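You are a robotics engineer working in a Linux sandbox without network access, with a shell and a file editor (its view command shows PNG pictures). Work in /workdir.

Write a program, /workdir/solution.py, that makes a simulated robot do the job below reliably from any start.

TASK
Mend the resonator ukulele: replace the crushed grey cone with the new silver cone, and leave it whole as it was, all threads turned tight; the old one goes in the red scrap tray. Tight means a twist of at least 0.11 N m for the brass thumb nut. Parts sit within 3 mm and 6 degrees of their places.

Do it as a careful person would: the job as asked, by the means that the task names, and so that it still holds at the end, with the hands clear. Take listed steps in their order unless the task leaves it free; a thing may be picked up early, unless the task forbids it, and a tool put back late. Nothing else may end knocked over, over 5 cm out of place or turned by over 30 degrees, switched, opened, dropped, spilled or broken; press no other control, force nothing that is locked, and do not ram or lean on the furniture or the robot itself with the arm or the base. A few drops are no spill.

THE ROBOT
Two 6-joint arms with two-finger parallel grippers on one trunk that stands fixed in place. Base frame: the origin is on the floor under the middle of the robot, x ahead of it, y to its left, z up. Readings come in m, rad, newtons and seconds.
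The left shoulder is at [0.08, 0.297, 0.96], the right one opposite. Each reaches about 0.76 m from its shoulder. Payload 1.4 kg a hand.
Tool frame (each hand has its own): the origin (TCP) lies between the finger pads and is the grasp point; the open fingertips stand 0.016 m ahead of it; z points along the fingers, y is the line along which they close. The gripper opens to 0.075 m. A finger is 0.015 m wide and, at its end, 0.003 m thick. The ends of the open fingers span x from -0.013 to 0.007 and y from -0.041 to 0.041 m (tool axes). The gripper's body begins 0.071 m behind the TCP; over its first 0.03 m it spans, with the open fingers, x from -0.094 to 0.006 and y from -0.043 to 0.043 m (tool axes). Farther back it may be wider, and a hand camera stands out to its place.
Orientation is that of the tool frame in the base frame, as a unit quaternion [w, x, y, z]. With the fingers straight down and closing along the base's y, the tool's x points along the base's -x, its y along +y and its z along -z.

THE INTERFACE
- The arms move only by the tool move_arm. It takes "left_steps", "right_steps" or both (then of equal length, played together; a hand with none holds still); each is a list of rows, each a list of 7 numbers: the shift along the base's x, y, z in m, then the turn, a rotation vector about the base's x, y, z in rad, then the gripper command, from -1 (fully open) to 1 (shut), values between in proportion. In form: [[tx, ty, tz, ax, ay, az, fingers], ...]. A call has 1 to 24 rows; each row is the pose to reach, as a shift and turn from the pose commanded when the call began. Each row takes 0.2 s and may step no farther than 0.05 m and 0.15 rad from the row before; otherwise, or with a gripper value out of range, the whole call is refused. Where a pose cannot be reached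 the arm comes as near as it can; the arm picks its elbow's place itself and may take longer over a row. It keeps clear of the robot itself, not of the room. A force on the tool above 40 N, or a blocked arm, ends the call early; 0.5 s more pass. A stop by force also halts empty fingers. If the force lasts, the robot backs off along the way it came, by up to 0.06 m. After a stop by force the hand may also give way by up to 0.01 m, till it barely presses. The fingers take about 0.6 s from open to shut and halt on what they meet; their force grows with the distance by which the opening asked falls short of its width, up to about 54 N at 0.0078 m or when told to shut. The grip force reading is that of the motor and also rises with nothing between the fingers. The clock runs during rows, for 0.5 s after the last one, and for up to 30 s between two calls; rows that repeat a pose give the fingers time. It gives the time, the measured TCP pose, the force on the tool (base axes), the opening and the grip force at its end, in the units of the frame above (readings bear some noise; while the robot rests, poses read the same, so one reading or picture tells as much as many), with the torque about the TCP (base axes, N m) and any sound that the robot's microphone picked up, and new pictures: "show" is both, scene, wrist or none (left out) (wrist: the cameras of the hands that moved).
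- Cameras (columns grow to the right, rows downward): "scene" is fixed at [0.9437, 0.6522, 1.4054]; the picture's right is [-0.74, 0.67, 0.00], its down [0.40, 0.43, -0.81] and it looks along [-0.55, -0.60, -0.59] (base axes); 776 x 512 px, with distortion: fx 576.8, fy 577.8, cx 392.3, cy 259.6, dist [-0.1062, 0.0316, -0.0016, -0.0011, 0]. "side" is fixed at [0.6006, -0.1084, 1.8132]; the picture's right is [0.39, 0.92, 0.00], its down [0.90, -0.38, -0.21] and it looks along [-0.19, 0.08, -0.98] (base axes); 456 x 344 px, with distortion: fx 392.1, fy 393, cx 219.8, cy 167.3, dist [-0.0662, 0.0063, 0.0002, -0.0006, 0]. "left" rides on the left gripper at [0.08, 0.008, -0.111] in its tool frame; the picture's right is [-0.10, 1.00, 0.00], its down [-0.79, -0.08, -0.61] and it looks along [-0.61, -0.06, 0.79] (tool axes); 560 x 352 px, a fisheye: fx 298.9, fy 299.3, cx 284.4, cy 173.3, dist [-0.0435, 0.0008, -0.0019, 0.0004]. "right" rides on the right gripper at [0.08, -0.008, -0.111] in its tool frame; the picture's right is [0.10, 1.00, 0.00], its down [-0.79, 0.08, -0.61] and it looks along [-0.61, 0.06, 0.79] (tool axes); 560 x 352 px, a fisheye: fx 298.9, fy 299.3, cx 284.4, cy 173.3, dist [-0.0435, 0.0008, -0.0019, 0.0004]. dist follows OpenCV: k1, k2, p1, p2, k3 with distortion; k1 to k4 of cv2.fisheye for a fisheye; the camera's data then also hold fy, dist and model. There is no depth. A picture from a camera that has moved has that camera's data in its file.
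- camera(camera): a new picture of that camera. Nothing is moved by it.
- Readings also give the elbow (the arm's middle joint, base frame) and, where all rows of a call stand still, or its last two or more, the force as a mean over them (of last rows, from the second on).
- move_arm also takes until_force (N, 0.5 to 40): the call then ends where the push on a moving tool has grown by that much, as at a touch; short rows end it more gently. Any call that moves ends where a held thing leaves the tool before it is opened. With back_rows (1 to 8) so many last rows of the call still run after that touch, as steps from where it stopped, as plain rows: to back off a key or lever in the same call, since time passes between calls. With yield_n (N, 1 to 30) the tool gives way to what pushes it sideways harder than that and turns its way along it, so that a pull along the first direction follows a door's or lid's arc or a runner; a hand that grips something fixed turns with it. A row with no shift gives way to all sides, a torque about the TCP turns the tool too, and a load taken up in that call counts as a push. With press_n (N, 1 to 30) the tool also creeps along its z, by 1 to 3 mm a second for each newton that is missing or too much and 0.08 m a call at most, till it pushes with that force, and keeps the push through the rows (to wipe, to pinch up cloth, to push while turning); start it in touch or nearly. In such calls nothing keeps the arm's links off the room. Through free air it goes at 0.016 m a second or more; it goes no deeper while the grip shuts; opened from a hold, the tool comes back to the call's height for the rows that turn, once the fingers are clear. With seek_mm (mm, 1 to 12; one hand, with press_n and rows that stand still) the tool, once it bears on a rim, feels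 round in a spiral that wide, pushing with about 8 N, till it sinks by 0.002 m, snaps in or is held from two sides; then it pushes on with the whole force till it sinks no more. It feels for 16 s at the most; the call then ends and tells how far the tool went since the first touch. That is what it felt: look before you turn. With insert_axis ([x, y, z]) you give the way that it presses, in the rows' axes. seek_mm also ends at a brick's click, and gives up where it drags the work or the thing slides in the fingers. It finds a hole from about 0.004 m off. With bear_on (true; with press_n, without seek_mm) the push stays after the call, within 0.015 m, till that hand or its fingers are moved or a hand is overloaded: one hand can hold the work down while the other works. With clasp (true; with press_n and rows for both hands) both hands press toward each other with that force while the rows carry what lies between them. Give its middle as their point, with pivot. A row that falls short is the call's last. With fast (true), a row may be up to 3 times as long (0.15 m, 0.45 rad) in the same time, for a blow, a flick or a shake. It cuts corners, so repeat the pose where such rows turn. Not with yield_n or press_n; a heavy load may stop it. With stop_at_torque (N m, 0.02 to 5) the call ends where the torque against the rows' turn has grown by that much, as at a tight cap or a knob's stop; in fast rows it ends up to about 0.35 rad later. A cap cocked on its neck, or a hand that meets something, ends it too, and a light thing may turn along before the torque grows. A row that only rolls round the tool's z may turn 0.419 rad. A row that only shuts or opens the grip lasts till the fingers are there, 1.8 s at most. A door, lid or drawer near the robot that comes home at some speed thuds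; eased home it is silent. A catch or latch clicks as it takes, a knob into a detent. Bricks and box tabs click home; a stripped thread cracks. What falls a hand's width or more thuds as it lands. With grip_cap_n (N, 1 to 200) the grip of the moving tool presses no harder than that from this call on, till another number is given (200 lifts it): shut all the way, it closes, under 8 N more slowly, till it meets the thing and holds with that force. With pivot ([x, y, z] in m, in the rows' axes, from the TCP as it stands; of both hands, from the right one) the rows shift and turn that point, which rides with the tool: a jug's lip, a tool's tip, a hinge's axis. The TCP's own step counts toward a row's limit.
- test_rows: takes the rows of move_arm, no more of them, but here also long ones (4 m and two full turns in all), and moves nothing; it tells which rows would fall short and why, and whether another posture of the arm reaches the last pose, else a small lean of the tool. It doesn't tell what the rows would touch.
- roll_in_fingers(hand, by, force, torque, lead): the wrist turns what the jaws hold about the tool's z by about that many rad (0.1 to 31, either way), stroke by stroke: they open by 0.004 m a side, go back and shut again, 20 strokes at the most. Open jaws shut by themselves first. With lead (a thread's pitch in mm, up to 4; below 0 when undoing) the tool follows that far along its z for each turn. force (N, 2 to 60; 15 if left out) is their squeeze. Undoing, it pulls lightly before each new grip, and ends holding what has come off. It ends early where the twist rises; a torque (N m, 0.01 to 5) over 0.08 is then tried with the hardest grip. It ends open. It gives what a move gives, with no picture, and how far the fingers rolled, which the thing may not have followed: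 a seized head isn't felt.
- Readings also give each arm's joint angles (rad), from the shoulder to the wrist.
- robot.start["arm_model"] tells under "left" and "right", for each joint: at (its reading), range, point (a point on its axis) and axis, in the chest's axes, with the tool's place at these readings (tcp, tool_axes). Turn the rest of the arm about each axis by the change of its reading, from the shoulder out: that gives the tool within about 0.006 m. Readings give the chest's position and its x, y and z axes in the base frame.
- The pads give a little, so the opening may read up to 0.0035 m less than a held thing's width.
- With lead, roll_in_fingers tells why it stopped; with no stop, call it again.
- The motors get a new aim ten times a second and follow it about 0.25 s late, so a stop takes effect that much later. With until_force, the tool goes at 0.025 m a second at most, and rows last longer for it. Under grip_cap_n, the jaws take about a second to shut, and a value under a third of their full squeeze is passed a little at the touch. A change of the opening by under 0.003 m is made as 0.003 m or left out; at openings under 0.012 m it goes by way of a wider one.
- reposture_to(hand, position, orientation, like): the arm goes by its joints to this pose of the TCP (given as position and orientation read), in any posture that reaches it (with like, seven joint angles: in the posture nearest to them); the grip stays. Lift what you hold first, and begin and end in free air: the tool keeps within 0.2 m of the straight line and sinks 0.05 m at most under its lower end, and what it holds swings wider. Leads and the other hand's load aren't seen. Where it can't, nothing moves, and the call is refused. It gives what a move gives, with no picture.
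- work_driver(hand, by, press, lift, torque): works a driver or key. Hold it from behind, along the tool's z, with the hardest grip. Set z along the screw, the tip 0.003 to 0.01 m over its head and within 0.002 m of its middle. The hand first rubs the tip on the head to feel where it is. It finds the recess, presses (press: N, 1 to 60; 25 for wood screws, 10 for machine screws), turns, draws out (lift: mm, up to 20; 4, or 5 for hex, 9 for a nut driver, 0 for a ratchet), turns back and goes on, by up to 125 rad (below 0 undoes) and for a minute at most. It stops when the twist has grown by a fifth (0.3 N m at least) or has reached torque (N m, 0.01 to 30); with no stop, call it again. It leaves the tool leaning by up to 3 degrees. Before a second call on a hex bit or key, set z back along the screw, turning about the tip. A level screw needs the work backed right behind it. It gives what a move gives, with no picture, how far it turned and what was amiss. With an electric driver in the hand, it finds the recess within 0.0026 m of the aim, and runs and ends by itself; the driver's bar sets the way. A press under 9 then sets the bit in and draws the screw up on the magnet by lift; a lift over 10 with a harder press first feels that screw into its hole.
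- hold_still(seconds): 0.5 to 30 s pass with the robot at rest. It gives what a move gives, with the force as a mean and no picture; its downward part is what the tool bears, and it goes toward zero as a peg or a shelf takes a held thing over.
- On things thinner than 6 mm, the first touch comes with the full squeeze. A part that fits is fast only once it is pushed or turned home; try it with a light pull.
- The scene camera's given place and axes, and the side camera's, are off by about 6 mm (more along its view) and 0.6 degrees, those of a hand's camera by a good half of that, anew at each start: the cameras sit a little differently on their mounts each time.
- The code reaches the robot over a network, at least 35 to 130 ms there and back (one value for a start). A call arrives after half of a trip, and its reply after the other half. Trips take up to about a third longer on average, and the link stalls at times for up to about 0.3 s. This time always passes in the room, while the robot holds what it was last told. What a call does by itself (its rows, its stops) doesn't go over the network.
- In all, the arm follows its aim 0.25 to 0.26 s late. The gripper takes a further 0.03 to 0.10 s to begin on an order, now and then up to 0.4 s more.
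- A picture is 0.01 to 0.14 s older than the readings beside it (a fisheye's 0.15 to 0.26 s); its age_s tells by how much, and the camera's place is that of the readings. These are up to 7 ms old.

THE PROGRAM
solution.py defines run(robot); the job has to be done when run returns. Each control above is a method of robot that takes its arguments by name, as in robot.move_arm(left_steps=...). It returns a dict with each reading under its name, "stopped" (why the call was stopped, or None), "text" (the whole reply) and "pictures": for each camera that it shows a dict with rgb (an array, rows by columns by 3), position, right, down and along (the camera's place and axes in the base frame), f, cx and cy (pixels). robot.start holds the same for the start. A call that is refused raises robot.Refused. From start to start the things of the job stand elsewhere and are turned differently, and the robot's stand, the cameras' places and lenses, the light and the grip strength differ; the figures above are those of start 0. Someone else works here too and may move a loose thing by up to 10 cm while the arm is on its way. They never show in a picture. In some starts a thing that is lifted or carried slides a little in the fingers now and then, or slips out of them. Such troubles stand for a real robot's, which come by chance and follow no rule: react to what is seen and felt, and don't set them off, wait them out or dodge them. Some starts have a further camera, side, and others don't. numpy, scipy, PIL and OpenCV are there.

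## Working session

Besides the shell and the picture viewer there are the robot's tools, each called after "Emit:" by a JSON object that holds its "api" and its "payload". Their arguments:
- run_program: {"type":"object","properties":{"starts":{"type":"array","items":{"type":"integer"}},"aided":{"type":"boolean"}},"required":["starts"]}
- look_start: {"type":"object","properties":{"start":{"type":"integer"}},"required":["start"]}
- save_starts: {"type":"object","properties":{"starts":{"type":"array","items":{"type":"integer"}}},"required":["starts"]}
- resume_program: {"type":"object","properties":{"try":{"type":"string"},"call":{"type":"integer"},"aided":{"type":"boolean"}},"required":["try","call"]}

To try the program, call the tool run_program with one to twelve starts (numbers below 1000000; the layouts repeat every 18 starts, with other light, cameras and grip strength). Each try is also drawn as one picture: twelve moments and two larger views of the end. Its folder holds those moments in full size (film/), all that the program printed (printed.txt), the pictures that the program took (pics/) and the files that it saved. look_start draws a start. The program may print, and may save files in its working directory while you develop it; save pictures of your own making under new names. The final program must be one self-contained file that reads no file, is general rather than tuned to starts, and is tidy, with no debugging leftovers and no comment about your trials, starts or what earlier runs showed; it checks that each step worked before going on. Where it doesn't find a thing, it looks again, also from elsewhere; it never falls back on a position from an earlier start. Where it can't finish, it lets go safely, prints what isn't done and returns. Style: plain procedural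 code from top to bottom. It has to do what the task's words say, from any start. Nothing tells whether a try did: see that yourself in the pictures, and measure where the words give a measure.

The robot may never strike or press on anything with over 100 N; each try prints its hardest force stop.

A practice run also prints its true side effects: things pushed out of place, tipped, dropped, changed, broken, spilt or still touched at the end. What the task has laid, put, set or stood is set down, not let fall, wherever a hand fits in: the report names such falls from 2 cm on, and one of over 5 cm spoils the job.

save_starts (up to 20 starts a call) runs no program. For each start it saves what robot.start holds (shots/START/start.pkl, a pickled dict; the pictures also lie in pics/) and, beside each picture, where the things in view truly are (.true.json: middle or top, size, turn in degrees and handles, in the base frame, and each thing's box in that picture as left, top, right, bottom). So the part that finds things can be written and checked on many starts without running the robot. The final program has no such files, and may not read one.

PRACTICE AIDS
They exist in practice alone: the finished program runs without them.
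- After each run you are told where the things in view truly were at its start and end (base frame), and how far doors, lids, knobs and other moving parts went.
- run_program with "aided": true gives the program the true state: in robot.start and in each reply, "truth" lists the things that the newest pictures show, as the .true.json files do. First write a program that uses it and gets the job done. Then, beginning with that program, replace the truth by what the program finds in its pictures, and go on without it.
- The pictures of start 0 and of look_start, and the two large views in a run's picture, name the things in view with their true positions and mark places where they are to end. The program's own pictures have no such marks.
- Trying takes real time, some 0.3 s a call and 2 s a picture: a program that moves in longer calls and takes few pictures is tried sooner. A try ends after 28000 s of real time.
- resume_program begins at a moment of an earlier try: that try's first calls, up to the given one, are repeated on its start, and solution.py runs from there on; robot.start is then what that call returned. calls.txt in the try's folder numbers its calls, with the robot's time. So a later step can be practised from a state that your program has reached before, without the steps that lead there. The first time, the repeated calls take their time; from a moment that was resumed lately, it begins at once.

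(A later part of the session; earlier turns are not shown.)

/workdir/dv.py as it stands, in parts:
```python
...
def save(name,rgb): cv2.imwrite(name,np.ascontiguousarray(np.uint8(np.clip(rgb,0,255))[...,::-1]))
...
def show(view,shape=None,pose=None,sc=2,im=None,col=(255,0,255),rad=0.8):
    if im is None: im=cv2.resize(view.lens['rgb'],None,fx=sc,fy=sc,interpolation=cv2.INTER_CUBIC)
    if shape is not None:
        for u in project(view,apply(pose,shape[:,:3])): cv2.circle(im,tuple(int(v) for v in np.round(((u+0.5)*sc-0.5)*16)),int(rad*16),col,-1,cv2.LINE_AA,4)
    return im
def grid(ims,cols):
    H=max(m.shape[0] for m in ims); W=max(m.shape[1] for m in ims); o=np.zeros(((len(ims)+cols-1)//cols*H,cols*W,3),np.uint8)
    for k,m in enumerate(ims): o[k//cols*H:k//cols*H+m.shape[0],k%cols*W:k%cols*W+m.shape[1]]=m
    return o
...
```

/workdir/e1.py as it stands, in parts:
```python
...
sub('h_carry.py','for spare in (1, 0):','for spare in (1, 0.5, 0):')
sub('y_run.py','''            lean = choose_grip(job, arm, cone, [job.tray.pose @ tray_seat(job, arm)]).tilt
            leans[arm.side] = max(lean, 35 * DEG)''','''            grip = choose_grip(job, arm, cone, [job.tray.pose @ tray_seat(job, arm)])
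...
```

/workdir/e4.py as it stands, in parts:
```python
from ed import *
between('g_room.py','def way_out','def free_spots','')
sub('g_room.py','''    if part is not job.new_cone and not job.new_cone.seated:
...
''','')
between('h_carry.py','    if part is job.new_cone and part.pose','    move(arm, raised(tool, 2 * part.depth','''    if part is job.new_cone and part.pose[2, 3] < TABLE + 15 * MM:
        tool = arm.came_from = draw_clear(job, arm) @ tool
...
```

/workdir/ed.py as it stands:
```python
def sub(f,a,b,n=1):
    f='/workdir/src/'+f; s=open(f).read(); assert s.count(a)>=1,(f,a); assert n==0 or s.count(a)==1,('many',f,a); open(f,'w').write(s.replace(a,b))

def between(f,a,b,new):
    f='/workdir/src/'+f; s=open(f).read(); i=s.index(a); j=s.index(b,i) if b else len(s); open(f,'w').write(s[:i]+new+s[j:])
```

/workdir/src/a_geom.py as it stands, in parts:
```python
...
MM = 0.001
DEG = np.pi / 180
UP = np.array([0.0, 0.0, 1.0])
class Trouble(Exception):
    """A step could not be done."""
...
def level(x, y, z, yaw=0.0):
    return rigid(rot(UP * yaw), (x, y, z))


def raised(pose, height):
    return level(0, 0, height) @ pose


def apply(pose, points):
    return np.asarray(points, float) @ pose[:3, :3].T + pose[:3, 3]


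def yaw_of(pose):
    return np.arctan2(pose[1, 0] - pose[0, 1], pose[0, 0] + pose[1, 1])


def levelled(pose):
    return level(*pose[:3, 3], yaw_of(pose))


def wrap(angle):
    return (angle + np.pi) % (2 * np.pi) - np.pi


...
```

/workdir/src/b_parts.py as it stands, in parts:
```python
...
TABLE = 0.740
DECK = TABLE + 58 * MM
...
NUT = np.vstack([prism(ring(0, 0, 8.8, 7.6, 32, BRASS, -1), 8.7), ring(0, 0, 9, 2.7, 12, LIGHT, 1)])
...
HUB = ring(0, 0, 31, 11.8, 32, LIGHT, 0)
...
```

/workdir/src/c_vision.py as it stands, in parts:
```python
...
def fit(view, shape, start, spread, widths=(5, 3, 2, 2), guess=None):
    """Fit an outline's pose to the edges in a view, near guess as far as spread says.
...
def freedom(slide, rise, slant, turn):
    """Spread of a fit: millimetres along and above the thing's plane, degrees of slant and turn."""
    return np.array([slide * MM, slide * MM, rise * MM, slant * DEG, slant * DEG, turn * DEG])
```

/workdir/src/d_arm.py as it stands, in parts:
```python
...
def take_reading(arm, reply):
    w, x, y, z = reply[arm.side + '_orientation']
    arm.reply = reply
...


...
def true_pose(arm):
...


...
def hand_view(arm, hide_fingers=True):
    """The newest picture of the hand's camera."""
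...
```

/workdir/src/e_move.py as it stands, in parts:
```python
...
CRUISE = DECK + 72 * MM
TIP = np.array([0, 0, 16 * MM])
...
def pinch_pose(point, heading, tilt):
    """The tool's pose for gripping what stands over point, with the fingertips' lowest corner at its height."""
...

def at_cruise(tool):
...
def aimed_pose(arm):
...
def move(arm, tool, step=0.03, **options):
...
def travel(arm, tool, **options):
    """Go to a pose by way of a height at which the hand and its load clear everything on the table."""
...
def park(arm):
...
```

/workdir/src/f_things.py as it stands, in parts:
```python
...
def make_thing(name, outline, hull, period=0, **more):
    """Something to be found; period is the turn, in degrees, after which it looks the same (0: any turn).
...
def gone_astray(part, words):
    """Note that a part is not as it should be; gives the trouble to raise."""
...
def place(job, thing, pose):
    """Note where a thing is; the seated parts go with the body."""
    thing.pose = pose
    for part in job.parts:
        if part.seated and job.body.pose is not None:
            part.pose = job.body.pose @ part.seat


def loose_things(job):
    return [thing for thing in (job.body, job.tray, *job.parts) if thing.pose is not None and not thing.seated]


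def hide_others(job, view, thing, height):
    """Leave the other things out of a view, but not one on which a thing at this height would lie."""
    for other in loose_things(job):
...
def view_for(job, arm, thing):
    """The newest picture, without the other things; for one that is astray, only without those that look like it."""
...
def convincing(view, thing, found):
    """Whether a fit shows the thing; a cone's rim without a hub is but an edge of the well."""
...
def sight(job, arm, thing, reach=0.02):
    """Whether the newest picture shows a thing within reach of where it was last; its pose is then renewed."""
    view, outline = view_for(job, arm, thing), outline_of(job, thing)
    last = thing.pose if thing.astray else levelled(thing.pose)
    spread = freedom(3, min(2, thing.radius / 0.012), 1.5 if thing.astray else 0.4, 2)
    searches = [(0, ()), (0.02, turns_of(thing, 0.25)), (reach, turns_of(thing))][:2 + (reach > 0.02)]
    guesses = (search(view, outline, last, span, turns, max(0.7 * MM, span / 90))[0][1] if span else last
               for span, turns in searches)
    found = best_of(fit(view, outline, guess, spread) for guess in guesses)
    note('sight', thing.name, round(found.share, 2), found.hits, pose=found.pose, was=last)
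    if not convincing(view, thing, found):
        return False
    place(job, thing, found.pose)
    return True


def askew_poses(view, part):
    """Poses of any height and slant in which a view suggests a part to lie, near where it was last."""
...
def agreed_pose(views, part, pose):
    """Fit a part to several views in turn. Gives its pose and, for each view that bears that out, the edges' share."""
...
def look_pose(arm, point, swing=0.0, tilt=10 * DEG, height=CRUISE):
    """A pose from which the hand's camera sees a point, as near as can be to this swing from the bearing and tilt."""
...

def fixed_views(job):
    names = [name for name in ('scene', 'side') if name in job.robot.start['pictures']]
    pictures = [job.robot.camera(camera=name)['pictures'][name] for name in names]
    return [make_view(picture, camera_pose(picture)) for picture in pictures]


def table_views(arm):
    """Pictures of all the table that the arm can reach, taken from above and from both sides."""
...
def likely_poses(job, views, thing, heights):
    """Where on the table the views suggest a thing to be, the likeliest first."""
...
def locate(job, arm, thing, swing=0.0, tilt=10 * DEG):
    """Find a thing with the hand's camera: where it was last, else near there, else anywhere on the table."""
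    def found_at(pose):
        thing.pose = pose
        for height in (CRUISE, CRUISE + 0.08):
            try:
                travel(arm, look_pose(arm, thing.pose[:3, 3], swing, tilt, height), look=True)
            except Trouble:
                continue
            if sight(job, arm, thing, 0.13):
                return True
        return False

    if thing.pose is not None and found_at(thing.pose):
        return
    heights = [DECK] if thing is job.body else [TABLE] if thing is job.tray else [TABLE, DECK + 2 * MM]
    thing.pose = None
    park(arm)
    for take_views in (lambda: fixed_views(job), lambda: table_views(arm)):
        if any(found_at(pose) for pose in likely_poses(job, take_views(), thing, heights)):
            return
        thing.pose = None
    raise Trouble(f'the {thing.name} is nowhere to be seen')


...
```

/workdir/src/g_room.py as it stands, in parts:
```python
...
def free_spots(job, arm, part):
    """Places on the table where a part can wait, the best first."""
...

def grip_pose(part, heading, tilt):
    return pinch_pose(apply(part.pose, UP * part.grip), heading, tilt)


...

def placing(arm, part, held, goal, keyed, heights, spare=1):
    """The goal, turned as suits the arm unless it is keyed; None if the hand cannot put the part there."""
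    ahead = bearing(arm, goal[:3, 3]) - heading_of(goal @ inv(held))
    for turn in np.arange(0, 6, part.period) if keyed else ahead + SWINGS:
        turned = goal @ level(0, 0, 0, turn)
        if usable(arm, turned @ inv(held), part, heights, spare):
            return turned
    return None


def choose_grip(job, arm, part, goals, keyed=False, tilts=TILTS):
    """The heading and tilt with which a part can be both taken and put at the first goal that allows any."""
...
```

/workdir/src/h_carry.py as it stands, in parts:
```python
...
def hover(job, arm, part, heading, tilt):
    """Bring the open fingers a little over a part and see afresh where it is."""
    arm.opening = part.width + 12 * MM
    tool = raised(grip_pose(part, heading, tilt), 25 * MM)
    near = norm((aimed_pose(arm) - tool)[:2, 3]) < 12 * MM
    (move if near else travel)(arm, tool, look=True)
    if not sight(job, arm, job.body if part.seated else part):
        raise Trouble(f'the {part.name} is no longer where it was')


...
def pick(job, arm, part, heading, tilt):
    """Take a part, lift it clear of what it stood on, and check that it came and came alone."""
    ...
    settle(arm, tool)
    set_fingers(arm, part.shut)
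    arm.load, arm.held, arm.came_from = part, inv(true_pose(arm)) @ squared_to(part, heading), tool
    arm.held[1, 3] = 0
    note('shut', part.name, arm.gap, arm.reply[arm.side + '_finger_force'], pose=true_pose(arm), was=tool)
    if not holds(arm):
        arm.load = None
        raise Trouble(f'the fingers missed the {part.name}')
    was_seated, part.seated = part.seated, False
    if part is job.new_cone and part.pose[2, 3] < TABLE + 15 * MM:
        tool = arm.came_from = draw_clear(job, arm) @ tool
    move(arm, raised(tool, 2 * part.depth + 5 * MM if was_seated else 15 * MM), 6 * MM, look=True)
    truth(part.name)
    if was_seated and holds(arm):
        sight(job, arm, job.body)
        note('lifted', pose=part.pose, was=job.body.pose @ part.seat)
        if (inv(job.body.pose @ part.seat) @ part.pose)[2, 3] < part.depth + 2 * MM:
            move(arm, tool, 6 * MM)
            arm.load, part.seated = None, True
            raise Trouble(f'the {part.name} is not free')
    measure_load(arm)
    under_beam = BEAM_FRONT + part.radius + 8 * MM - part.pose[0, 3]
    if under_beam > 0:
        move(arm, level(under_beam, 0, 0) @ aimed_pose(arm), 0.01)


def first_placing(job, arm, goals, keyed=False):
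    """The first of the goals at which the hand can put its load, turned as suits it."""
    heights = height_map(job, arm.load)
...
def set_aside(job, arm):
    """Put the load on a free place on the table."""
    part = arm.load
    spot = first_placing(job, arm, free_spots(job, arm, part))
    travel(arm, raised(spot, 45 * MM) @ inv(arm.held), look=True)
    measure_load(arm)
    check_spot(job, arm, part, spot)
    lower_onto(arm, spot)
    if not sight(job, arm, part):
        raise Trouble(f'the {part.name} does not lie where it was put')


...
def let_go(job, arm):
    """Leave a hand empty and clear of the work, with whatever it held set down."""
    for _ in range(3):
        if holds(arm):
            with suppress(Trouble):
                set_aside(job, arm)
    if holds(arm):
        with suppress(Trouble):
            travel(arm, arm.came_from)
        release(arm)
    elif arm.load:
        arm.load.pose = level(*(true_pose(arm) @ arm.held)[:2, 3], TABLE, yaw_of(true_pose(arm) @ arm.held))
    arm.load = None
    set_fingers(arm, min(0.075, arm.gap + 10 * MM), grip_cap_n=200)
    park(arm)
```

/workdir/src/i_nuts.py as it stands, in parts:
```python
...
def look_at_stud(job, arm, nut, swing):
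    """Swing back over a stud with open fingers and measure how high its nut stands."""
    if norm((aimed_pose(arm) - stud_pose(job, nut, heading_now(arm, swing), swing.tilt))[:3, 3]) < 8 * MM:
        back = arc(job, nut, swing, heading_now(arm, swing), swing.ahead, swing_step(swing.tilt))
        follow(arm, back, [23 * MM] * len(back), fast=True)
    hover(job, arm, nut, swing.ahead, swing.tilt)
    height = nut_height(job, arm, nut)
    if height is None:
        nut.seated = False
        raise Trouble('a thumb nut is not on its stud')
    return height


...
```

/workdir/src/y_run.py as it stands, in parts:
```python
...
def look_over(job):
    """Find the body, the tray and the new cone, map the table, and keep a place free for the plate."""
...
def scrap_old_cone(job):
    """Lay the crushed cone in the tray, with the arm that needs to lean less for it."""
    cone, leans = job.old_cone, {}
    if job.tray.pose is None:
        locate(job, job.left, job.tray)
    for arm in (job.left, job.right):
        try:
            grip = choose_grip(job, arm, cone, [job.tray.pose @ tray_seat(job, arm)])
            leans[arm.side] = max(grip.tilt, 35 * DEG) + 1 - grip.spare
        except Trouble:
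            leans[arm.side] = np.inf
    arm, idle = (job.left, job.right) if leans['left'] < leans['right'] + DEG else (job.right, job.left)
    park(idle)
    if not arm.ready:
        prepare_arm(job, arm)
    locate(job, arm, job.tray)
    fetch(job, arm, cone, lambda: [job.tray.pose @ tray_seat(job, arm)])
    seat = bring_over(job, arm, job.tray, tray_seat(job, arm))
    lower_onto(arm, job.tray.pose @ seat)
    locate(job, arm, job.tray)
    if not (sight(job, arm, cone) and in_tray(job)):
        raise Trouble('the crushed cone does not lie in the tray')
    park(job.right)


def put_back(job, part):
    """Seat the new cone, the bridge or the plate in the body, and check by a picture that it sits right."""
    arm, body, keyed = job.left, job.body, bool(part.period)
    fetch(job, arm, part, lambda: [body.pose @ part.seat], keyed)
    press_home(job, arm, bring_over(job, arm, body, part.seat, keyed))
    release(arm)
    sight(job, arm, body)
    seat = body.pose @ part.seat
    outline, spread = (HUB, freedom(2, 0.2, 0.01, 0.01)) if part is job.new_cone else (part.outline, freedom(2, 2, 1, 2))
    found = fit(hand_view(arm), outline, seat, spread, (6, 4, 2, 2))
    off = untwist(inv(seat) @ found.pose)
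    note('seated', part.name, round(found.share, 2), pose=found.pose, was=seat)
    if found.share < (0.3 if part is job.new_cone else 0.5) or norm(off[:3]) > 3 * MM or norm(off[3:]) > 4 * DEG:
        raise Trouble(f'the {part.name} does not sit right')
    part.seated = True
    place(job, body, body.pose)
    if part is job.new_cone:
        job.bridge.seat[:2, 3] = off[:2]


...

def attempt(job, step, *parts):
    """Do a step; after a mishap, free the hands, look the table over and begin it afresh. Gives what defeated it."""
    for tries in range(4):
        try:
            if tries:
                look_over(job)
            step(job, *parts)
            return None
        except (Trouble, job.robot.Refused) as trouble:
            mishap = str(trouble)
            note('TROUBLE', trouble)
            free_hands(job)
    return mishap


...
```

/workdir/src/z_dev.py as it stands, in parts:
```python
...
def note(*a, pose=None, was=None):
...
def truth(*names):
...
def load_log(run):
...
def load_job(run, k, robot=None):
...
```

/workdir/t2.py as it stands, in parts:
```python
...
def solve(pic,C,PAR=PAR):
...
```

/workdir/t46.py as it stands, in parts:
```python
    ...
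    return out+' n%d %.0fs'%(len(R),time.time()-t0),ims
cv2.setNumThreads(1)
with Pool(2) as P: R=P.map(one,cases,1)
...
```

```bash
cd /workdir && export OMP_NUM_THREADS=1; time python3 t46.py cone; time python3 t46.py nut; python3 - <<'EOF'
from dv import *
R=pickle.load(open('v/ims_plate.pkl','rb'))
ims=[im for c,i in R if c[:2] in((8,55),(17,56),(3,53)) for im in i]
save('v/a.png',grid(ims,3))
EOF
```

```text
 0 54 d cone tilt   0 z 0.792 d   8: | v0 [0.77] sl   0 e    0  -4  28 | v0 [0.51] sl   5 e  -22 -18  52 n20 8s
 0 55 w cone tilt   0 z 0.758 d  44: | v0 [0.7, 0.65, 0.78] sl   1 e   12 -10   0 | v1 [0.47, 0.78, 0.54] sl   3 e   13  -8  -4 n15 8s
 2 54 d cone tilt   0 z 0.762 d  10: | v0 [0.97, 0.86, 0.97] sl   1 e   -1  -2   6 | v2 [0.49] sl   9 e  -14  17  44 n14 8s
 2 55 w cone tilt  23 z 0.787 d  70: | v2 [0.66, 0.57, 0.79] sl  22 e    1   2  -1 | v0 [0.57] sl   0 e   21-165  33 n17 8s
 3 54 d cone tilt   0 z 0.792 d  16: | v1 [0.82, 0.76, 0.76] sl   0 e   -3  -0  27 | v0 [0.49] sl   7 e  -29 -11  45 n14 8s
 3 55 w cone tilt   0 z 0.758 d  11: | v0 [0.86, 0.88, 0.8] sl   1 e  -21  -2  -2 | v0 [0.58] sl   8 e  -29 -11   8 n16 8s
 8 54 w cone tilt   1 z 0.759 d  28: | v0 [0.65, 0.62, 0.66] sl   1 e   -4  -3   0 n7 7s
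 9 54 d cone tilt  14 z 0.821 d  15: | v2 [0.62, 0.59, 0.64] sl  14 e   -1  -2  -0 | v1 [0.53, 0.52, 0.52] sl   1 e  -16  40  -1 n21 8s
 9 55 w cone tilt  27 z 0.79 d 157: | v0 [0.69, 0.62, 0.63] sl  14 e  -12-204  31 | v1 [0.45] sl  11 e  -10-192  41 n12 7s
11 54 d cone tilt   0 z 0.792 d  31: | v2 [0.74, 0.7] sl   1 e   -1  -0  27 | v1 [0.67] sl   9 e    2  11  26 n27 9s
11 55 w cone tilt  25 z 0.788 d 162: | v2 [0.59, 0.48] sl   1 e   41-161  30 | v2 [0.52] sl   7 e   34-168  30 n12 7s
14 54 d cone tilt   0 z 0.792 d   9: | v1 [0.73, 0.81] sl   0 e   -1  -4  27 | v0 [0.5] sl   5 e   -9  -9  40 n20 8s
14 55 w cone tilt   8 z 0.827 d  45: | v1 [] sl   4 e  -14 -49  -9 n4 6s
17 54 d cone tilt  19 z 0.795 d  33: | v2 [0.77, 0.82, 0.75] sl  18 e   -1  -3  -3 n11 7s
17 55 w cone tilt   0 z 0.758 d  18: | v0 [0.9, 0.86, 0.87] sl   1 e   -3  10   0 | v0 [0.6, 0.69, 0.53] sl   0 e  129-131  56 n21 8s
 0 50 mb nut tilt   0 z 0.744 d   7: | v0 [0.55, 0.91, 0.89] sl   2 e   -0   1   3 | v0 [0.45, 0.93] sl   2 e   -1   6   8 n65 7s
 0 51 mb nut tilt  90 z 0.747 d  84: | v0 [0.45, 0.55] sl   3 e  -51 -47  57 | v2 [0.73] sl  12 e -135 -50  93 n56 6s
 0 52 mb nut tilt   0 z 0.744 d  21: | v0 [0.57, 0.82, 0.57] sl   2 e   -2   0   4 | v2 [0.61, 0.7] sl  19 e  106 -54  71 n65 7s
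 2 50 mb nut tilt   0 z 0.744 d   2: | v2 [0.93, 0.89, 1.0] sl   4 e    1   2   1 | v1 [1.0, 0.89] sl  13 e   -2   2   8 n62 6s
 2 51 mb nut tilt   0 z 0.81 d   5: | v0 [0.98, 0.77, 0.93] sl   3 e   -0  -0   0 | v1 [0.77, 0.5, 0.8] sl   4 e    2  -3  -4 n75 8s
 2 52 mb nut tilt   0 z 0.832 d  54: | v2 [0.86, 0.86, 0.98] sl   3 e   -0   0  -3 | v0 [1.0, 0.98] sl   3 e   98 -54 -26 n71 7s
 3 50 mb nut tilt   0 z 0.81 d   8: | v2 [0.91, 0.95, 0.86] sl   3 e    1   0  -5 | v0 [0.98, 0.89] sl   2 e    4   4  -8 n75 7s
 3 51 mb nut tilt   0 z 0.81 d   5: | v2 [0.98, 0.84, 0.84] sl   3 e    1   1   2 | v1 [0.7, 0.91] sl   5 e   -2  -0   6 n73 7s
 3 52 mb nut tilt   0 z 0.81 d  21: | v0 [0.89, 0.91, 0.82] sl   6 e    1   1  -0 | v0 [0.98] sl   4 e    2   4   4 n70 7s
 5 50 mb nut tilt 180 z 0.805 d  29: | v0 [0.98, 0.89, 0.91] sl   0 e    1   1  -1 | v1 [0.93, 0.89] sl   2 e    5   1  -7 n71 7s
 5 51 mb nut tilt   0 z 0.81 d   6: | v0 [0.98, 1.0, 1.0] sl   2 e    0  -2  -1 | v2 [0.98, 1.0] sl   2 e   -1   3   3 n73 8s
 5 52 mb nut tilt   0 z 0.81 d  11: | v2 [0.93, 0.95, 0.98] sl   1 e    0   1  -3 | v1 [0.77, 0.93, 1.0] sl   1 e    3  -1  -7 n75 8s
 6 50 mb nut tilt   0 z 0.744 d   3: | v0 [1.0, 0.98, 0.93] sl   4 e    1   0   3 | v0 [1.0] sl  12 e   -4   3  14 n60 7s
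 6 51 mb nut tilt  90 z 0.808 d  73: | v0 [0.52, 0.59, 0.61] sl  21 e    1  -2  -4 | v0 [0.57, 0.61] sl  25 e   -1   3   4 n69 7s
 6 52 mb nut tilt   0 z 0.805 d  67: | v1 [1.0, 0.98, 0.95] sl   2 e    1  -1  -4 | v1 [0.91, 1.0, 0.93] sl   4 e   -2   3   2 n75 8s
 8 50 mb nut tilt 180 z 0.805 d  32: | v0 [0.93, 0.89, 1.0] sl   5 e   -1   1   2 | v1 [0.91, 1.0, 0.91] sl   3 e    2   2  -3 n75 8s
 8 51 mb nut tilt   0 z 0.81 d  13: | v1 [1.0, 0.95] sl   2 e    3   1  -3 | v1 [0.98] sl   4 e    1   5   5 n72 9s
 8 52 mb nut tilt  90 z 0.747 d  22: | v1 [0.5, 0.57, 0.61] sl  18 e    3  -4  -8 | v0 [0.59, 0.59] sl  13 e    0  -2  -3 n61 8s
 9 50 mb nut tilt   0 z 0.744 d  25: | v2 [0.75, 1.0] sl   4 e    0   4   7 | v0 [0.48, 0.55] sl  21 e  110 131  92 n66 8s
 9 51 mb nut tilt   0 z 0.81 d  37: | v1 [1.0, 1.0, 0.95] sl   2 e    1  -2  -3 | v1 [1.0, 0.98, 0.93] sl   3 e   -2   0   2 n71 8s
 9 52 mb nut tilt  90 z 0.747 d 155: | v0 [1.0, 0.98] sl   1 e  213 232  60 | v0 [1.0, 0.95] sl   2 e  209 229  63 n67 8s
11 50 mb nut tilt  90 z 0.747 d 109: | v0 [0.57, 0.59] sl  27 e  225 112  29 | v1 [0.55, 0.48] sl  19 e   -2   1  -5 n42 5s
11 51 mb nut tilt   0 z 0.744 d 193: | v2 [1.0, 0.84, 1.0] sl   5 e    3  -5  -1 | v2 [1.0, 0.77, 1.0] sl   2 e    2  -2   3 n58 6s
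11 52 mb nut tilt   0 z 0.744 d  20: | v1 [1.0, 0.66, 0.89] sl   4 e   -3   0   6 | v0 [0.95] sl  17 e  -11   6  26 n73 8s
14 50 mb nut tilt   0 z 0.81 d  27: | v0 [1.0, 1.0, 1.0] sl   1 e    2   3  -5 | v1 [1.0] sl   3 e    3  -5 -13 n75 7s
14 51 mb nut tilt 180 z 0.802 d  57: | v0 [1.0, 0.98, 0.91] sl   7 e    3  -0  -4 | v0 [0.98, 0.98] sl   8 e    1  -6  -8 n74 7s
14 52 mb nut tilt   0 z 0.81 d  12: | v2 [0.84, 0.95, 0.98] sl   6 e    9 -35 -10 | v0 [0.98, 1.0] sl   5 e    9 -38 -15 n73 7s
17 50 mb nut tilt  90 z 0.747 d 151: | v2 [0.64] sl  24 e  -47 -42  53 | v2 [0.61] sl  18 e  -47 -24  37 n24 4s
17 51 mb nut tilt   0 z 0.81 d  10: | v1 [0.8, 0.91, 0.89] sl   2 e   -2   3   3 | v0 [0.95] sl   3 e   -6   4  10 n72 7s
17 52 mb nut tilt   0 z 0.744 d  21: | v0 [1.0, 0.93, 0.86] sl   3 e    0  -1   9 | v0 [1.0, 0.84] sl  10 e   -3  -3  15 n65 7s
real	1m4.829s
user	2m3.938s
sys	0m0.492s

real	1m57.877s
user	3m45.590s
sys	0m7.436s
```

View /workdir/v/a.png

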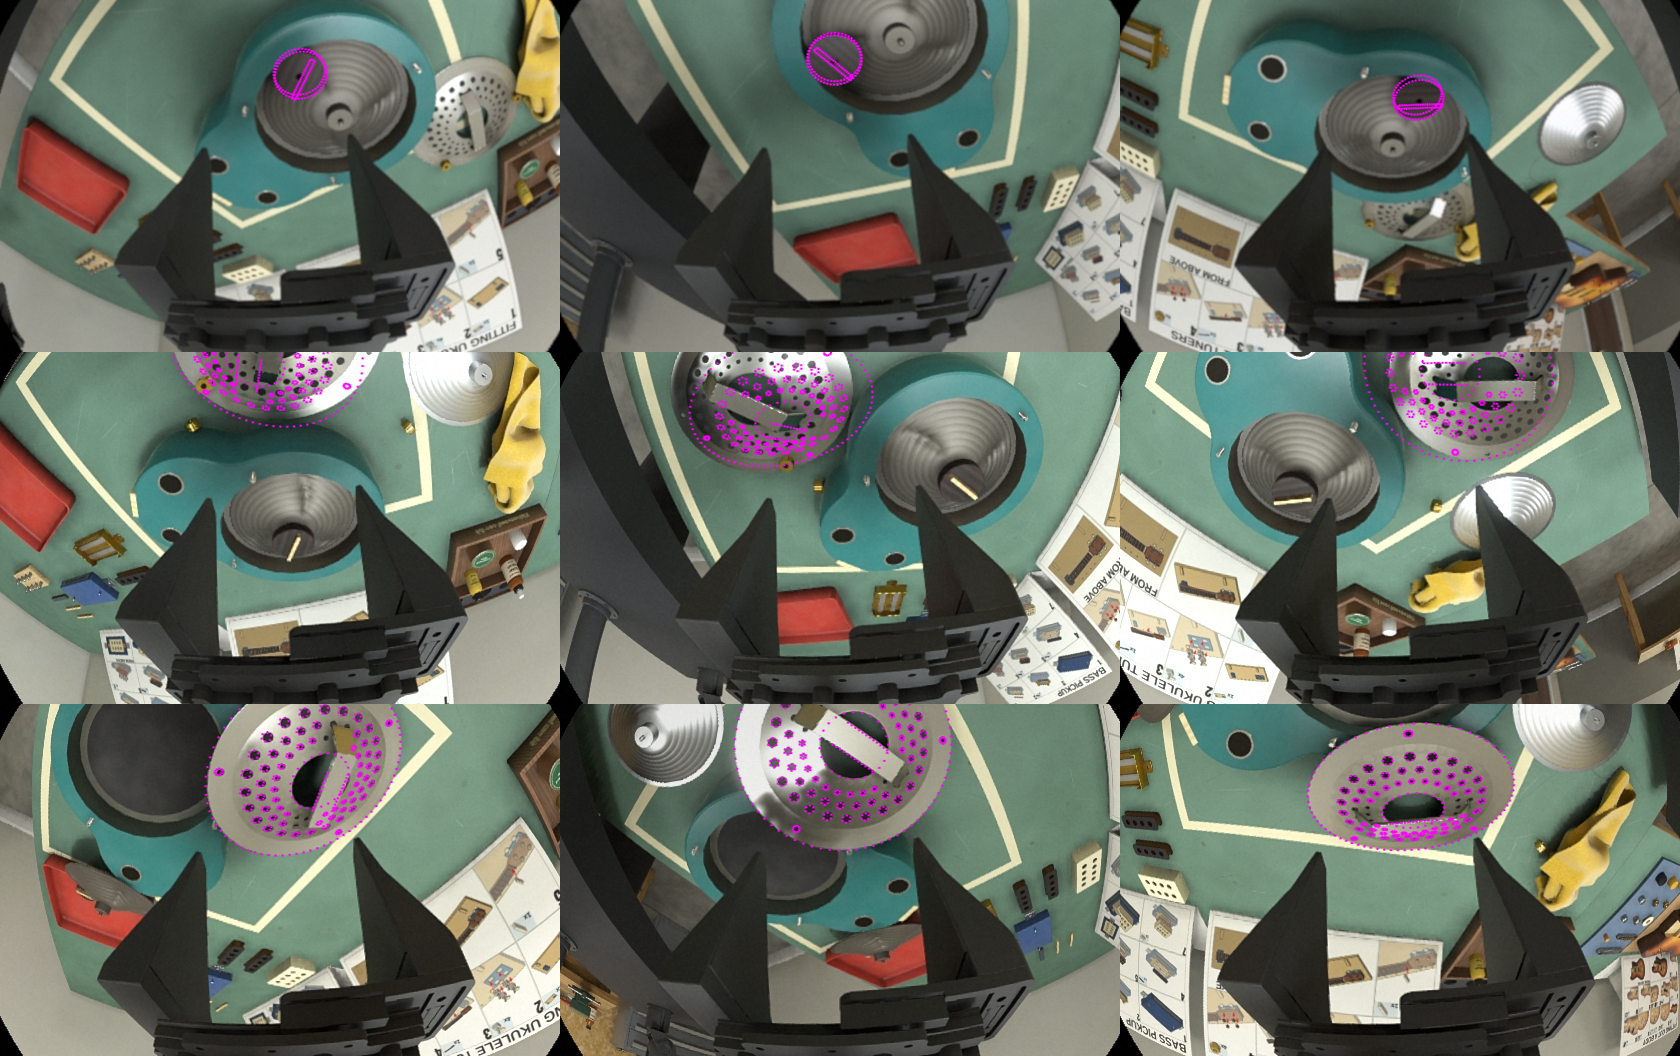

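```bash
cd /workdir && python3 - <<'EOF'
from ed import *
between('f_things.py', 'def agreed_pose(', 'def look_pose(', '''def agreed_pose(views, part, pose):
    """Put a part where the lines of sight to it meet. Gives the summed share of the views that bear it out, and it."""
    for spread in (freedom(4, 4, 3, 3), freedom(2, 2, 2, 2), freedom(1, 1, 0.5, 0.5)):
        fits = [(view, fit(view, part.outline, pose, spread)) for view in views]
        good = [(view, found) for view, found in fits if convincing(view, part, found)]
        if len(good) < 2:
            return max(found.share for _, found in fits), pose
        pose = max((found for _, found in good), key=lambda found: found.hits).pose
        weights, pulls = 0.01 * np.eye(3), np.zeros(3)
        for view, found in good:
            line = (found.pose - view.pose)[:3, 3]
            across = np.eye(3) - np.outer(line, line) / (line @ line)
            weights, pulls = weights + across, pulls + across @ (found.pose - pose)[:3, 3]
        pose = level(*np.linalg.solve(weights, pulls)) @ pose
    return sum(found.share for _, found in good), pose


def best_askew_pose(job, views, part):
    """The pose that the views bear out best, with its score; the well's edge is not taken for a cone's."""
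    guesses = [pose for view in views for pose in askew_poses(view, part)] + [job.body.pose @ part.seat]
    scored = [agreed_pose(views, part, guess) for guess in guesses]
    scored = [(score, pose) for score, pose in scored if part is job.plate or norm((pose - job.body.pose)[:3, 3]) > 0.008]
    note('askew', part.name, sorted({(round(s, 1), tuple(np.round(p[:3, 3], 2).tolist())) for s, p in scored})[::-1][:3])
    return max(scored, key=lambda pair: pair[0], default=(0, part.pose))


''')
EOF
python3 - <<'EOF'
s=open('/workdir/t46.py').read()
i=s.index('    R=[]\n'); j=s.index('cv2.setNumThreads')
s=s[:i]+'''    G=[pose for v in views for pose in askew_poses(v,part)]+[job.body.pose@part.seat]
    R=[agreed_pose(views,part,g) for g in G]; R=[r for r in R if part is job.plate or norm((r[1]-job.body.pose)[:3,3])>0.008]
    R.sort(key=lambda r:-r[0]); shown=[]
    for sc,pose in R:
        if any(norm((pose-q)[:3,3])<0.005 for q in shown) or len(shown)>=2: continue
        mid=apply(pose,UP*part.hull[1][0,2]/2+(UP*0.002 if 'cone' in name else 0)); e=(mid-np.array(t[0])-np.r_[off,0])*1e3
        hub=[fit(v,HUB,pose,freedom(1,1,.1,.1),(2,2)).hits for v in views] if 'cone' in name else ''
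        out+=f' | {sc:.2f} {hub} sl {np.arccos(pose[2,2])/DEG:3.0f} e {e[0]:4.0f}{e[1]:4.0f}{e[2]:4.0f}'; shown.append(pose)
    ims=[show(v,part.outline,R[0][1],sc=1,rad=0.6) for v in views]
    return out+' n%d %.0fs'%(len(R),time.time()-t0),ims
'''+s[j:]
open('/workdir/t46.py','w').write(s)
EOF
export OMP_NUM_THREADS=1; time python3 t46.py cone bridge; time python3 t46.py nut
```

```text
 0 53 bridge tilt  90 z 0.02 d 510: | 0.30  sl   2 e  376  56 780 | 0.29  sl   6 e  374  53 772 n10 4s
 0 54 d cone tilt   0 z 0.792 d   8: | 0.72 [9, 17, 0] sl   6 e   -6 -21  42 | 0.72 [8, 7, 0] sl   3 e  -14 -20  43 n13 7s
 0 55 w cone tilt   0 z 0.758 d  44: | 2.08 [32, 27, 24] sl   1 e   12  -9  -0 | 0.77 [3, 7, 8] sl   4 e   13 -16  10 n16 7s
 2 53 bridge tilt  17 z 0.789 d  49: | 2.51  sl  17 e   -1  -0  -1 | 0.86  sl  15 e    8  -9 -22 n26 6s
 2 54 d cone tilt   0 z 0.762 d  10: | 2.78 [31, 20, 31] sl   1 e   -2  -2   8 | 0.50 [7, 5, 11] sl   9 e  -14  17  44 n15 7s
 2 55 w cone tilt  23 z 0.787 d  70: | 1.99 [16, 13, 15] sl  23 e    0   2  -2 | 0.57 [8, 7, 0] sl   2 e   20-163  38 n10 7s
 3 53 bridge tilt 172 z 0.789 d  24: | 0.66  sl  14 e   -1  -0  10 | 0.66  sl   3 e   12   8 -14 n24 6s
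 3 54 d cone tilt   0 z 0.792 d  16: | 0.50 [9, 9, 8] sl   8 e  -29 -11  45 | 0.45 [8, 9, 12] sl   5 e  -17  -1  45 n9 8s
 3 55 w cone tilt   0 z 0.758 d  11: | 2.55 [29, 32, 18] sl   1 e  -21  -1  -4 | 0.83 [2, 4, 3] sl   6 e  -20  -1   9 n17 8s
 5 53 bridge tilt   0 z 0.813 d  43: | 0.80  sl  21 e    1   5   9 | 0.79  sl  10 e   -5   3  11 n22 7s
 6 53 bridge tilt   0 z 0.813 d   1: | 0.74  sl  13 e    8   3 -23 | 0.60  sl  15 e   16   6 -38 n18 7s
 8 53 bridge tilt   0 z 0.813 d  13: | 0.99  sl   5 e   -3  -5   5 | 0.48  sl  26 e   27  -4 -64 n14 8s
 8 54 w cone tilt   1 z 0.759 d  28: | 1.90 [32, 31, 26] sl   1 e   -4  -1  -3 | 0.45 [18, 4, 5] sl   4 e  -11  -0  11 n8 7s
 9 53 bridge tilt   0 z 0.813 d  14: | 0.89  sl   4 e   -4  -6   8 | 0.71  sl  10 e    9   6 -26 n16 8s
 9 54 d cone tilt  14 z 0.821 d  15: | 1.85 [22, 31, 21] sl  14 e   -1  -2  -0 | 0.52 [12, 5, 7] sl   7 e  -23  -8  34 n18 7s
 9 55 w cone tilt  27 z 0.79 d 157: | 1.95 [26, 19, 26] sl  14 e  -11-203  29 | 0.43 [6, 18, 5] sl  11 e  -10-192  41 n13 7s
11 53 bridge tilt  20 z 0.754 d  23: | 2.72  sl  18 e   -2  -2  -2 | 0.80  sl   6 e   -7  -5   8 n23 6s
11 54 d cone tilt   0 z 0.792 d  31: | 0.67 [7, 15, 6] sl   9 e    2  11  26 | 0.63 [8, 10, 10] sl  19 e    4  22  27 n18 9s
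11 55 w cone tilt  25 z 0.788 d 162: | 0.58 [4, 4, 6] sl   4 e   39-162  39 | 0.50 [16, 2, 3] sl   9 e   33-153  28 n9 7s
14 53 bridge tilt   0 z 0.813 d  34: | 0.96  sl   5 e   -1   6   5 | 0.67  sl   7 e    6   6 -22 n16 8s
14 54 d cone tilt   0 z 0.792 d   9: | 0.99 [11, 8, 0] sl   0 e   -6  -4  32 | 0.69 [3, 5, 0] sl   4 e   -9 -15  40 n15 8s
14 55 w cone tilt   8 z 0.827 d  45: | 0.44 [7, 3, 21] sl   8 e   -6  -8   8 | 0.40 [5, 4, 1] sl  22 e  -11 -52  28 n4 7s
17 53 bridge tilt  16 z 0.789 d  18: | 2.38  sl  14 e    1   1   1 | 0.89  sl  21 e   -6  -3  14 n27 8s
17 54 d cone tilt  19 z 0.795 d  33: | 2.34 [24, 18, 26] sl  19 e   -1  -3  -4 | 0.55 [10, 0, 3] sl   8 e -125 110  48 n12 8s
17 55 w cone tilt   0 z 0.758 d  18: | 2.63 [32, 25, 28] sl   1 e   -3  10   1 | 1.56 [10, 10, 15] sl  10 e  -12   9  -1 n22 10s
 0 50 mb nut tilt   0 z 0.744 d   7: | 2.36  sl   2 e    1   3   0 | 0.95  sl  10 e   -3  11  20 n66 6s
 0 51 mb nut tilt  90 z 0.747 d  84: | 1.00  sl   1 e  -52 -47  56 | 0.73  sl  12 e -133 -49  94 n57 5s
 0 52 mb nut tilt   0 z 0.744 d  21: | 1.98  sl   5 e   -1   0   2 | 1.25  sl  21 e   46 -55  62 n66 6s
 2 50 mb nut tilt   0 z 0.744 d   2: | 2.82  sl   4 e    1   1  -0 | 1.00  sl  10 e   -2  -4  12 n63 5s
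 2 51 mb nut tilt   0 z 0.81 d   5: | 2.66  sl   4 e   -0  -0  -0 | 0.95  sl   4 e   -5   3  10 n76 6s
 2 52 mb nut tilt   0 z 0.832 d  54: | 2.70  sl   3 e    0   2  -2 | 1.98  sl   4 e   98 -54 -25 n72 6s
 3 50 mb nut tilt   0 z 0.81 d   8: | 2.68  sl   2 e    2   2  -3 | 1.00  sl   2 e   11  -1 -16 n76 6s
 3 51 mb nut tilt   0 z 0.81 d   5: | 2.50  sl   1 e    1  -1  -0 | 1.00  sl   3 e    0  10  14 n74 6s
 3 52 mb nut tilt   0 z 0.81 d  21: | 2.45  sl   3 e    1  -0  -2 | 0.98  sl   2 e    3   6   7 n71 5s
 5 50 mb nut tilt 180 z 0.805 d  29: | 2.82  sl   6 e    1   1  -2 | 0.93  sl   5 e   -3  -3   9 n72 6s
 5 51 mb nut tilt   0 z 0.81 d   6: | 2.98  sl   2 e    1  -2  -1 | 1.00  sl   4 e   -1   5   6 n74 6s
 5 52 mb nut tilt   0 z 0.81 d  11: | 2.89  sl   2 e    0   0  -3 | 1.00  sl   0 e   10  -5 -19 n76 6s
 6 50 mb nut tilt   0 z 0.744 d   3: | 2.95  sl   3 e    1   1   1 | 1.00  sl  11 e   -5   3  16 n61 6s
 6 51 mb nut tilt  90 z 0.808 d  73: | 1.66  sl  12 e   -2  -2  -0 | 1.23  sl  12 e   -3   4   6 n70 5s
 6 52 mb nut tilt   0 z 0.805 d  67: | 2.91  sl   1 e   -2   1  -1 | 2.00  sl   9 e   51 174 -62 n76 7s
 8 50 mb nut tilt 180 z 0.805 d  32: | 2.80  sl   3 e    1   2  -1 | 1.00  sl  15 e   -5  -4  13 n76 6s
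 8 51 mb nut tilt   0 z 0.81 d  13: | 1.93  sl   1 e    1  -0  -1 | 1.00  sl   1 e   11   5 -16 n73 5s
 8 52 mb nut tilt  90 z 0.747 d  22: | 1.14  sl  16 e   -1  -2  -1 | 1.05  sl   0 e   75 -69  61 n62 5s
 9 50 mb nut tilt   0 z 0.744 d  25: | 2.45  sl   2 e    1   1  -1 | 1.00  sl  20 e  114 135  90 n67 5s
 9 51 mb nut tilt   0 z 0.81 d  37: | 2.95  sl   2 e    0  -1  -2 | 1.00  sl   2 e    3 -11 -15 n72 6s
 9 52 mb nut tilt  90 z 0.747 d 155: | 1.95  sl   2 e  210 229  64 | 0.86  sl   4 e  193 228  79 n68 5s
11 50 mb nut tilt  90 z 0.747 d 109: | 1.11  sl  27 e  223 109  31 | 0.77  sl  46 e  165  80  89 n43 5s
11 51 mb nut tilt   0 z 0.744 d 193: | 2.80  sl   1 e    1  -3   2 | 0.73  sl  26 e -187 157  81 n59 5s
11 52 mb nut tilt   0 z 0.744 d  20: | 2.48  sl   6 e   -1  -1  -0 | 1.00  sl   8 e    1   4  12 n74 5s
14 50 mb nut tilt   0 z 0.81 d  27: | 3.00  sl   1 e    0   2  -2 | 1.00  sl   2 e    5  -9 -19 n76 6s
14 51 mb nut tilt 180 z 0.802 d  57: | 2.82  sl   7 e    0  -1  -1 | 1.00  sl   7 e   12  -8 -16 n75 6s
14 52 mb nut tilt   0 z 0.81 d  12: | 2.80  sl   1 e   -0  -1  -1 | 2.68  sl   6 e    9 -34  -8 n74 6s
17 50 mb nut tilt  90 z 0.747 d 151: | 0.64  sl  17 e  -45 -37  49 | 0.64  sl  18 e  -47 -42  53 n25 3s
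17 51 mb nut tilt   0 z 0.81 d  10: | 2.61  sl   2 e   -0   2   0 | 0.98  sl   3 e  -12   6  19 n73 5s
17 52 mb nut tilt   0 z 0.744 d  21: | 2.80  sl   4 e    2  -0   5 | 1.00  sl  12 e   -3   2  20 n66 5s
real	1m44.096s
user	3m19.024s
sys	0m1.946s

real	1m36.174s
user	2m59.567s
sys	0m7.980s
```

```bash
cd /workdir && python3 - <<'EOF'
from ed import *
between('f_things.py', 'def best_askew_pose(', 'def look_pose(', '''def in_the_well(job, views, cone):
    """Whether the views show a cone's hub where it is when the cone is seated; its rim does not show there."""
    seat = job.body.pose @ cone.seat
    score, pose = agreed_pose(views, make_thing('hub', HUB, cone.hull), seat)
    note('in the well', round(score, 2), pose=pose @ level(0, 0, 0.031), was=seat @ level(0, 0, 0.031))
    return score > 1.1 and norm(apply(pose, HUB[:, :3]).mean(0) - apply(seat, HUB[:, :3]).mean(0)) < 5 * MM


''')
sub('f_things.py','def fixed_views(', '''def examine(job, arm, part):
    """Look from three sides for a part that is astray, and again over where it then seems to lie; whether it does."""
    cone = part.name.endswith('cone')
    for _ in range(2):
        views, middle = [], part.pose[:3, 3]
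        for swing in (0, -70, 70):
            travel(arm, look_pose(arm, middle, swing * DEG, height=CRUISE + 0.03), look=True)
            views.append(view_for(job, arm, part))
        scored = [agreed_pose(views, part, guess) for view in views for guess in askew_poses(view, part)]
        if cone:  # the well's edge is not a cone's rim
            scored = [(score, pose) for score, pose in scored if norm((pose - job.body.pose)[:3, 3]) > 8 * MM]
        score, part.pose = max(scored, key=lambda pair: pair[0], default=(0, part.pose))
        note('askew', part.name, round(score, 2), sorted({(round(s, 1), *np.round(p[:3, 3], 2).tolist()) for s, p in scored})[::-1][1:3], pose=part.pose)
        truth(part.name.split()[-1])
        if score > 1.3 and norm(part.pose[:2, 3] - middle[:2]) < 0.06 or score > 2:
            return True
        if cone and in_the_well(job, views, part):
            part.seated, part.astray = True, False
            place(job, job.body, job.body.pose)
            return True
    return score > 1.3


def fixed_views(''')
sub('f_things.py','''        thing.pose = pose
        for height in (CRUISE, CRUISE + 0.08):
            try:
                travel(arm, look_pose(arm, thing.pose[:3, 3], swing, tilt, height), look=True)
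            except Trouble:
                continue
            if sight(job, arm, thing, 0.13):
                return True
        return False
''','''        thing.pose = pose
        if thing.astray:
            with suppress(Trouble):
                return examine(job, arm, thing)
            return False
        for height in (CRUISE, CRUISE + 0.08):
            with suppress(Trouble):
                travel(arm, look_pose(arm, thing.pose[:3, 3], swing, tilt, height), look=True)
                if sight(job, arm, thing, 0.13):
                    return True
        return False
''')
EOF
cat > t47.py <<'EOF'
exec(open('t46.py').read().split('def one')[0])
for s,k,name,cs,p,t in cases:
    run=f'036_start{s}'; job=load_job(run,k); log=load_log(run); part=next(q for q in job.parts if q.name==name); part.pose=level(*p); part.astray=True
    views=[]
    for c in cs:
        arm=getattr(job,next(iter(log[c][2]['pictures']))); take_reading(arm,log[c][2]); arm.load=None; views.append(hand_view(arm))
    print(s,k,name,t[:2],end=' '); print(in_the_well(job,views,part))
EOF
python3 t47.py cone
```

```text
0 54 crushed cone ([0.512, 0.204, 0.792], 0)  in the well 2.69 [ 4.   1.5  3.5 -0.8 -0.1  0. ]
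False
0 55 new cone ([0.52, 0.397, 0.758], 0)  in the well 0.62 [ 0.  0.  0. -0.  0.  0.]
False
2 54 crushed cone ([0.314, -0.213, 0.762], 0)  in the well 0.0 [ 0. -0. -0. -0.  0.  0.]
False
2 55 new cone ([0.348, 0.277, 0.787], 23)  in the well 0.0 [ 0. -0. -0. -0.  0.  0.]
False
3 54 crushed cone ([0.442, 0.147, 0.792], 0)  in the well 2.91 [ 1.5 -2.2  0.8  1.3  0.3 -0. ]
True
3 55 new cone ([0.308, 0.376, 0.758], 0)  in the well 0.38 [ 0.  0.  0. -0. -0.  0.]
False
8 54 new cone ([0.369, 0.411, 0.759], 1)  in the well 0.53 [-0.  0.  0.  0.  0.  0.]
False
9 54 crushed cone ([0.47, 0.089, 0.821], 14)  in the well 0.41 [ 0.  0.  0. -0. -0. -0.]
False
9 55 new cone ([0.464, 0.292, 0.79], 27)  in the well 0.31 [ 0.  0.  0. -0. -0. -0.]
False
11 54 crushed cone ([0.457, 0.143, 0.792], 0)  in the well 2.69 [-0.2 -0.3 -0.9  0.6  0.6  0. ]
True
11 55 new cone ([0.414, 0.302, 0.788], 25)  in the well 2.25 [-0.5 -0.6 -1.   1.4  0.1  0. ]
True
14 54 crushed cone ([0.48, 0.165, 0.792], 0)  in the well 2.84 [ 3.4 -0.   1.4  0.9  0.1 -0. ]
True
14 55 new cone ([0.492, 0.21, 0.827], 8)  in the well 0.19 [ 0.  0.  0.  0.  0. -0.]
False
17 54 crushed cone ([0.523, -0.025, 0.795], 19)  in the well 0.59 [-0. -0.  0. -0. -0. -0.]
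False
17 55 new cone ([0.238, 0.281, 0.758], 0)  in the well 0.33 [-0. -0.  0. -0. -0. -0.]
False
```

```bash
cd /workdir && python3 - <<'EOF'
from ed import *
between('f_things.py', 'def in_the_well(', 'def look_pose(', '''def back_in_seat(job, views, part):
    """Whether the views show a nut on its stud, or a cone in the well, where only its hub stands out."""
    mark = part if part.outline is NUT else make_thing('hub', HUB, part.hull)
    seat, middle = job.body.pose @ part.seat, mark.outline[:, :3].mean(0)
    score, pose = agreed_pose(views, mark, seat)
    note('back in seat', round(score, 2), pose=pose @ level(*middle), was=seat @ level(*middle))
    return score > 1.3 and norm(apply(pose, middle) - apply(seat, middle)) < 8 * MM


''')
between('f_things.py','def examine(','def fixed_views(', '''def examine(job, arm, part):
    """Look from three sides for a part that is astray, and again over where it then seems to lie; whether it does."""
    for _ in range(2):
        views, middle = [], np.r_[part.pose[:2, 3], DECK - 20 * MM]
        for swing in (0, -70, 70):
            travel(arm, look_pose(arm, middle, swing * DEG, height=CRUISE + 0.03), look=True)
            views.append(view_for(job, arm, part))
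        if not part.period and back_in_seat(job, views, part):
            part.seated, part.astray = True, False
            place(job, job.body, job.body.pose)
            return True
        scored = [agreed_pose(views, part, guess) for view in views for guess in askew_poses(view, part)]
        if part in job.cones:  # the well's edge looks like a cone's rim
            scored = [(score, pose) for score, pose in scored if norm((pose - job.body.pose)[:3, 3]) > 8 * MM]
        score, pose = max(scored, key=lambda pair: pair[0], default=(0, part.pose))
        part.pose = levelled(pose) if part.outline is NUT else pose
        note('askew', part.name, round(score, 2), sorted({(round(s, 1), *np.round(p[:3, 3], 2).tolist()) for s, p in scored})[::-1][1:3], pose=part.pose)
        truth(part.name.split()[-1])
        if score > 2 or score > 1.3 and norm(pose[:2, 3] - middle[:2]) < 0.05:
            break
    return score > 1.3


''')
sub('f_things.py',"if part in job.cones:","if part.name.endswith('cone'):")
sub('f_things.py','''    if thing.pose is not None and found_at(thing.pose):
        return
''','''    last = thing.pose
    if last is not None and found_at(last):
        return
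''')
sub('f_things.py','''    thing.pose = None
    park(arm)
    for take_views in (lambda: fixed_views(job), lambda: table_views(arm)):
        if any(found_at(pose) for pose in likely_poses(job, take_views(), thing, heights)):
            return
        thing.pose = None
    raise''','''    thing.pose = last
    park(arm)
    for take_views in (lambda: fixed_views(job), lambda: table_views(arm)):
        if any(found_at(pose) for pose in likely_poses(job, take_views(), thing, heights)):
            return
        thing.pose = last
    raise''')
between('g_room.py','def grip_pose(','def placing(','''def askew(part, pose):
    """A pose that is meant for a part lying level, leaning as the part truly does."""
    return part.pose @ inv(levelled(part.pose)) @ pose


def grip_pose(part, heading, tilt):
    return askew(part, pinch_pose(part.pose[:3, 3] + UP * part.grip, heading, tilt))


def squared_to(part, heading):
    """A part's pose once fingers with this heading have shut on it: its y axis lies along them."""
    yaw = heading + np.pi / 2
    if part.period and abs(wrap(yaw - yaw_of(part.pose))) > np.pi / 2:
        yaw += np.pi
    return askew(part, level(*part.pose[:3, 3], yaw))


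''')
sub('h_carry.py',"    tool = raised(grip_pose(part, heading, tilt), 25 * MM)\n","    tool = level(*part.pose[:3, 2] * 25 * MM) @ grip_pose(part, heading, tilt)\n")
sub('h_carry.py',"    was_seated, part.seated = part.seated, False\n","    was_seated, was_astray = part.seated, part.astray\n    part.seated = part.astray = False\n")
sub('h_carry.py','''        move(arm, level(under_beam, 0, 0) @ aimed_pose(arm), 0.01)
''','''        move(arm, level(under_beam, 0, 0) @ aimed_pose(arm), 0.01)
    if was_astray:
        move(arm, at_cruise(aimed_pose(arm)), 0.01)
        move(arm, pinch_pose(apply(aimed_pose(arm), TIP), heading, tilt))
''')
sub('h_carry.py',"""raise Trouble(f'the {part.name} does not lie where it was put')""","""raise gone_astray(part, 'does not lie where it was put')""")
sub('h_carry.py','''        arm.load.pose = level(*(true_pose(arm) @ arm.held)[:2, 3], TABLE, yaw_of(true_pose(arm) @ arm.held))
''','''        arm.load.pose, arm.load.astray = true_pose(arm) @ arm.held, True
''')
sub('i_nuts.py','''        nut.seated = False
        raise Trouble('a thumb nut is not on its stud')''','''        raise gone_astray(nut, 'is not on its stud')''')
sub('y_run.py',"raise Trouble('the crushed cone does not lie in the tray')","raise gone_astray(cone, 'does not lie in the tray')")
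sub('y_run.py',"raise Trouble(f'the {part.name} does not sit right')","raise gone_astray(part, 'does not sit right')")
sub('y_run.py','''        locate(job, job.left, job.tray)
    for arm''','''        locate(job, job.left, job.tray)
    if cone.astray:
        locate(job, job.right if job.right.ready else job.left, cone)
    for arm''')
sub('y_run.py','''def attempt(job, step, *parts):
    """Do a step; after a mishap, free the hands, look the table over and begin it afresh. Gives what defeated it."""
    for tries in range(4):
        try:
            if tries:
                look_over(job)
''','''def tidy_up(job):
    """Stand a nut, the plate or the bridge that is astray on the table, and look the table over afresh."""
    arm = job.left
    for part in (*job.nuts, job.plate, job.bridge):
        if part.astray:
            locate(job, arm, part)
        if part.astray:
            grip = choose_grip(job, arm, part, free_spots(job, arm, part))
            pick(job, arm, part, grip.heading, grip.tilt)
            set_aside(job, arm)
    if not job.old_cone.astray and not job.new_cone.astray:
        look_over(job)


def attempt(job, step, *parts):
    """Do a step; after a mishap, free the hands, tidy up and begin it afresh. Gives what defeated it."""
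    for tries in range(5):
        try:
            if tries:
                tidy_up(job)
''')
EOF
grep -n "hide_others\|loose_things" src/*.py; python3 build.py dev resume=035_start1014:4 last=5
```

```text
src/f_things.py:53:def loose_things(job):
src/f_things.py:57:def hide_others(job, view, thing, height):
src/f_things.py:59:    for other in loose_things(job):
src/f_things.py:82:        return hide_others(job, view, thing, thing.pose[2, 3])
src/f_things.py:209:            masked = hide_others(job, SimpleNamespace(**{**vars(view), 'clear': view.clear.copy()}), thing, height)
src/g_room.py:43:    job.mat = np.any([mat_in(job, hide_others(job, view, None, TABLE))[1] for view in views], 0)
src/g_room.py:50:    for thing in loose_things(job):
src/g_room.py:70:    taken = [(thing, thing.pose) for thing in loose_things(job) if thing is not part]
src/g_room.py:91:    view = hide_others(job, hand_view(arm), None, TABLE)
035_start1014 resume at call 106
1725 lines
```

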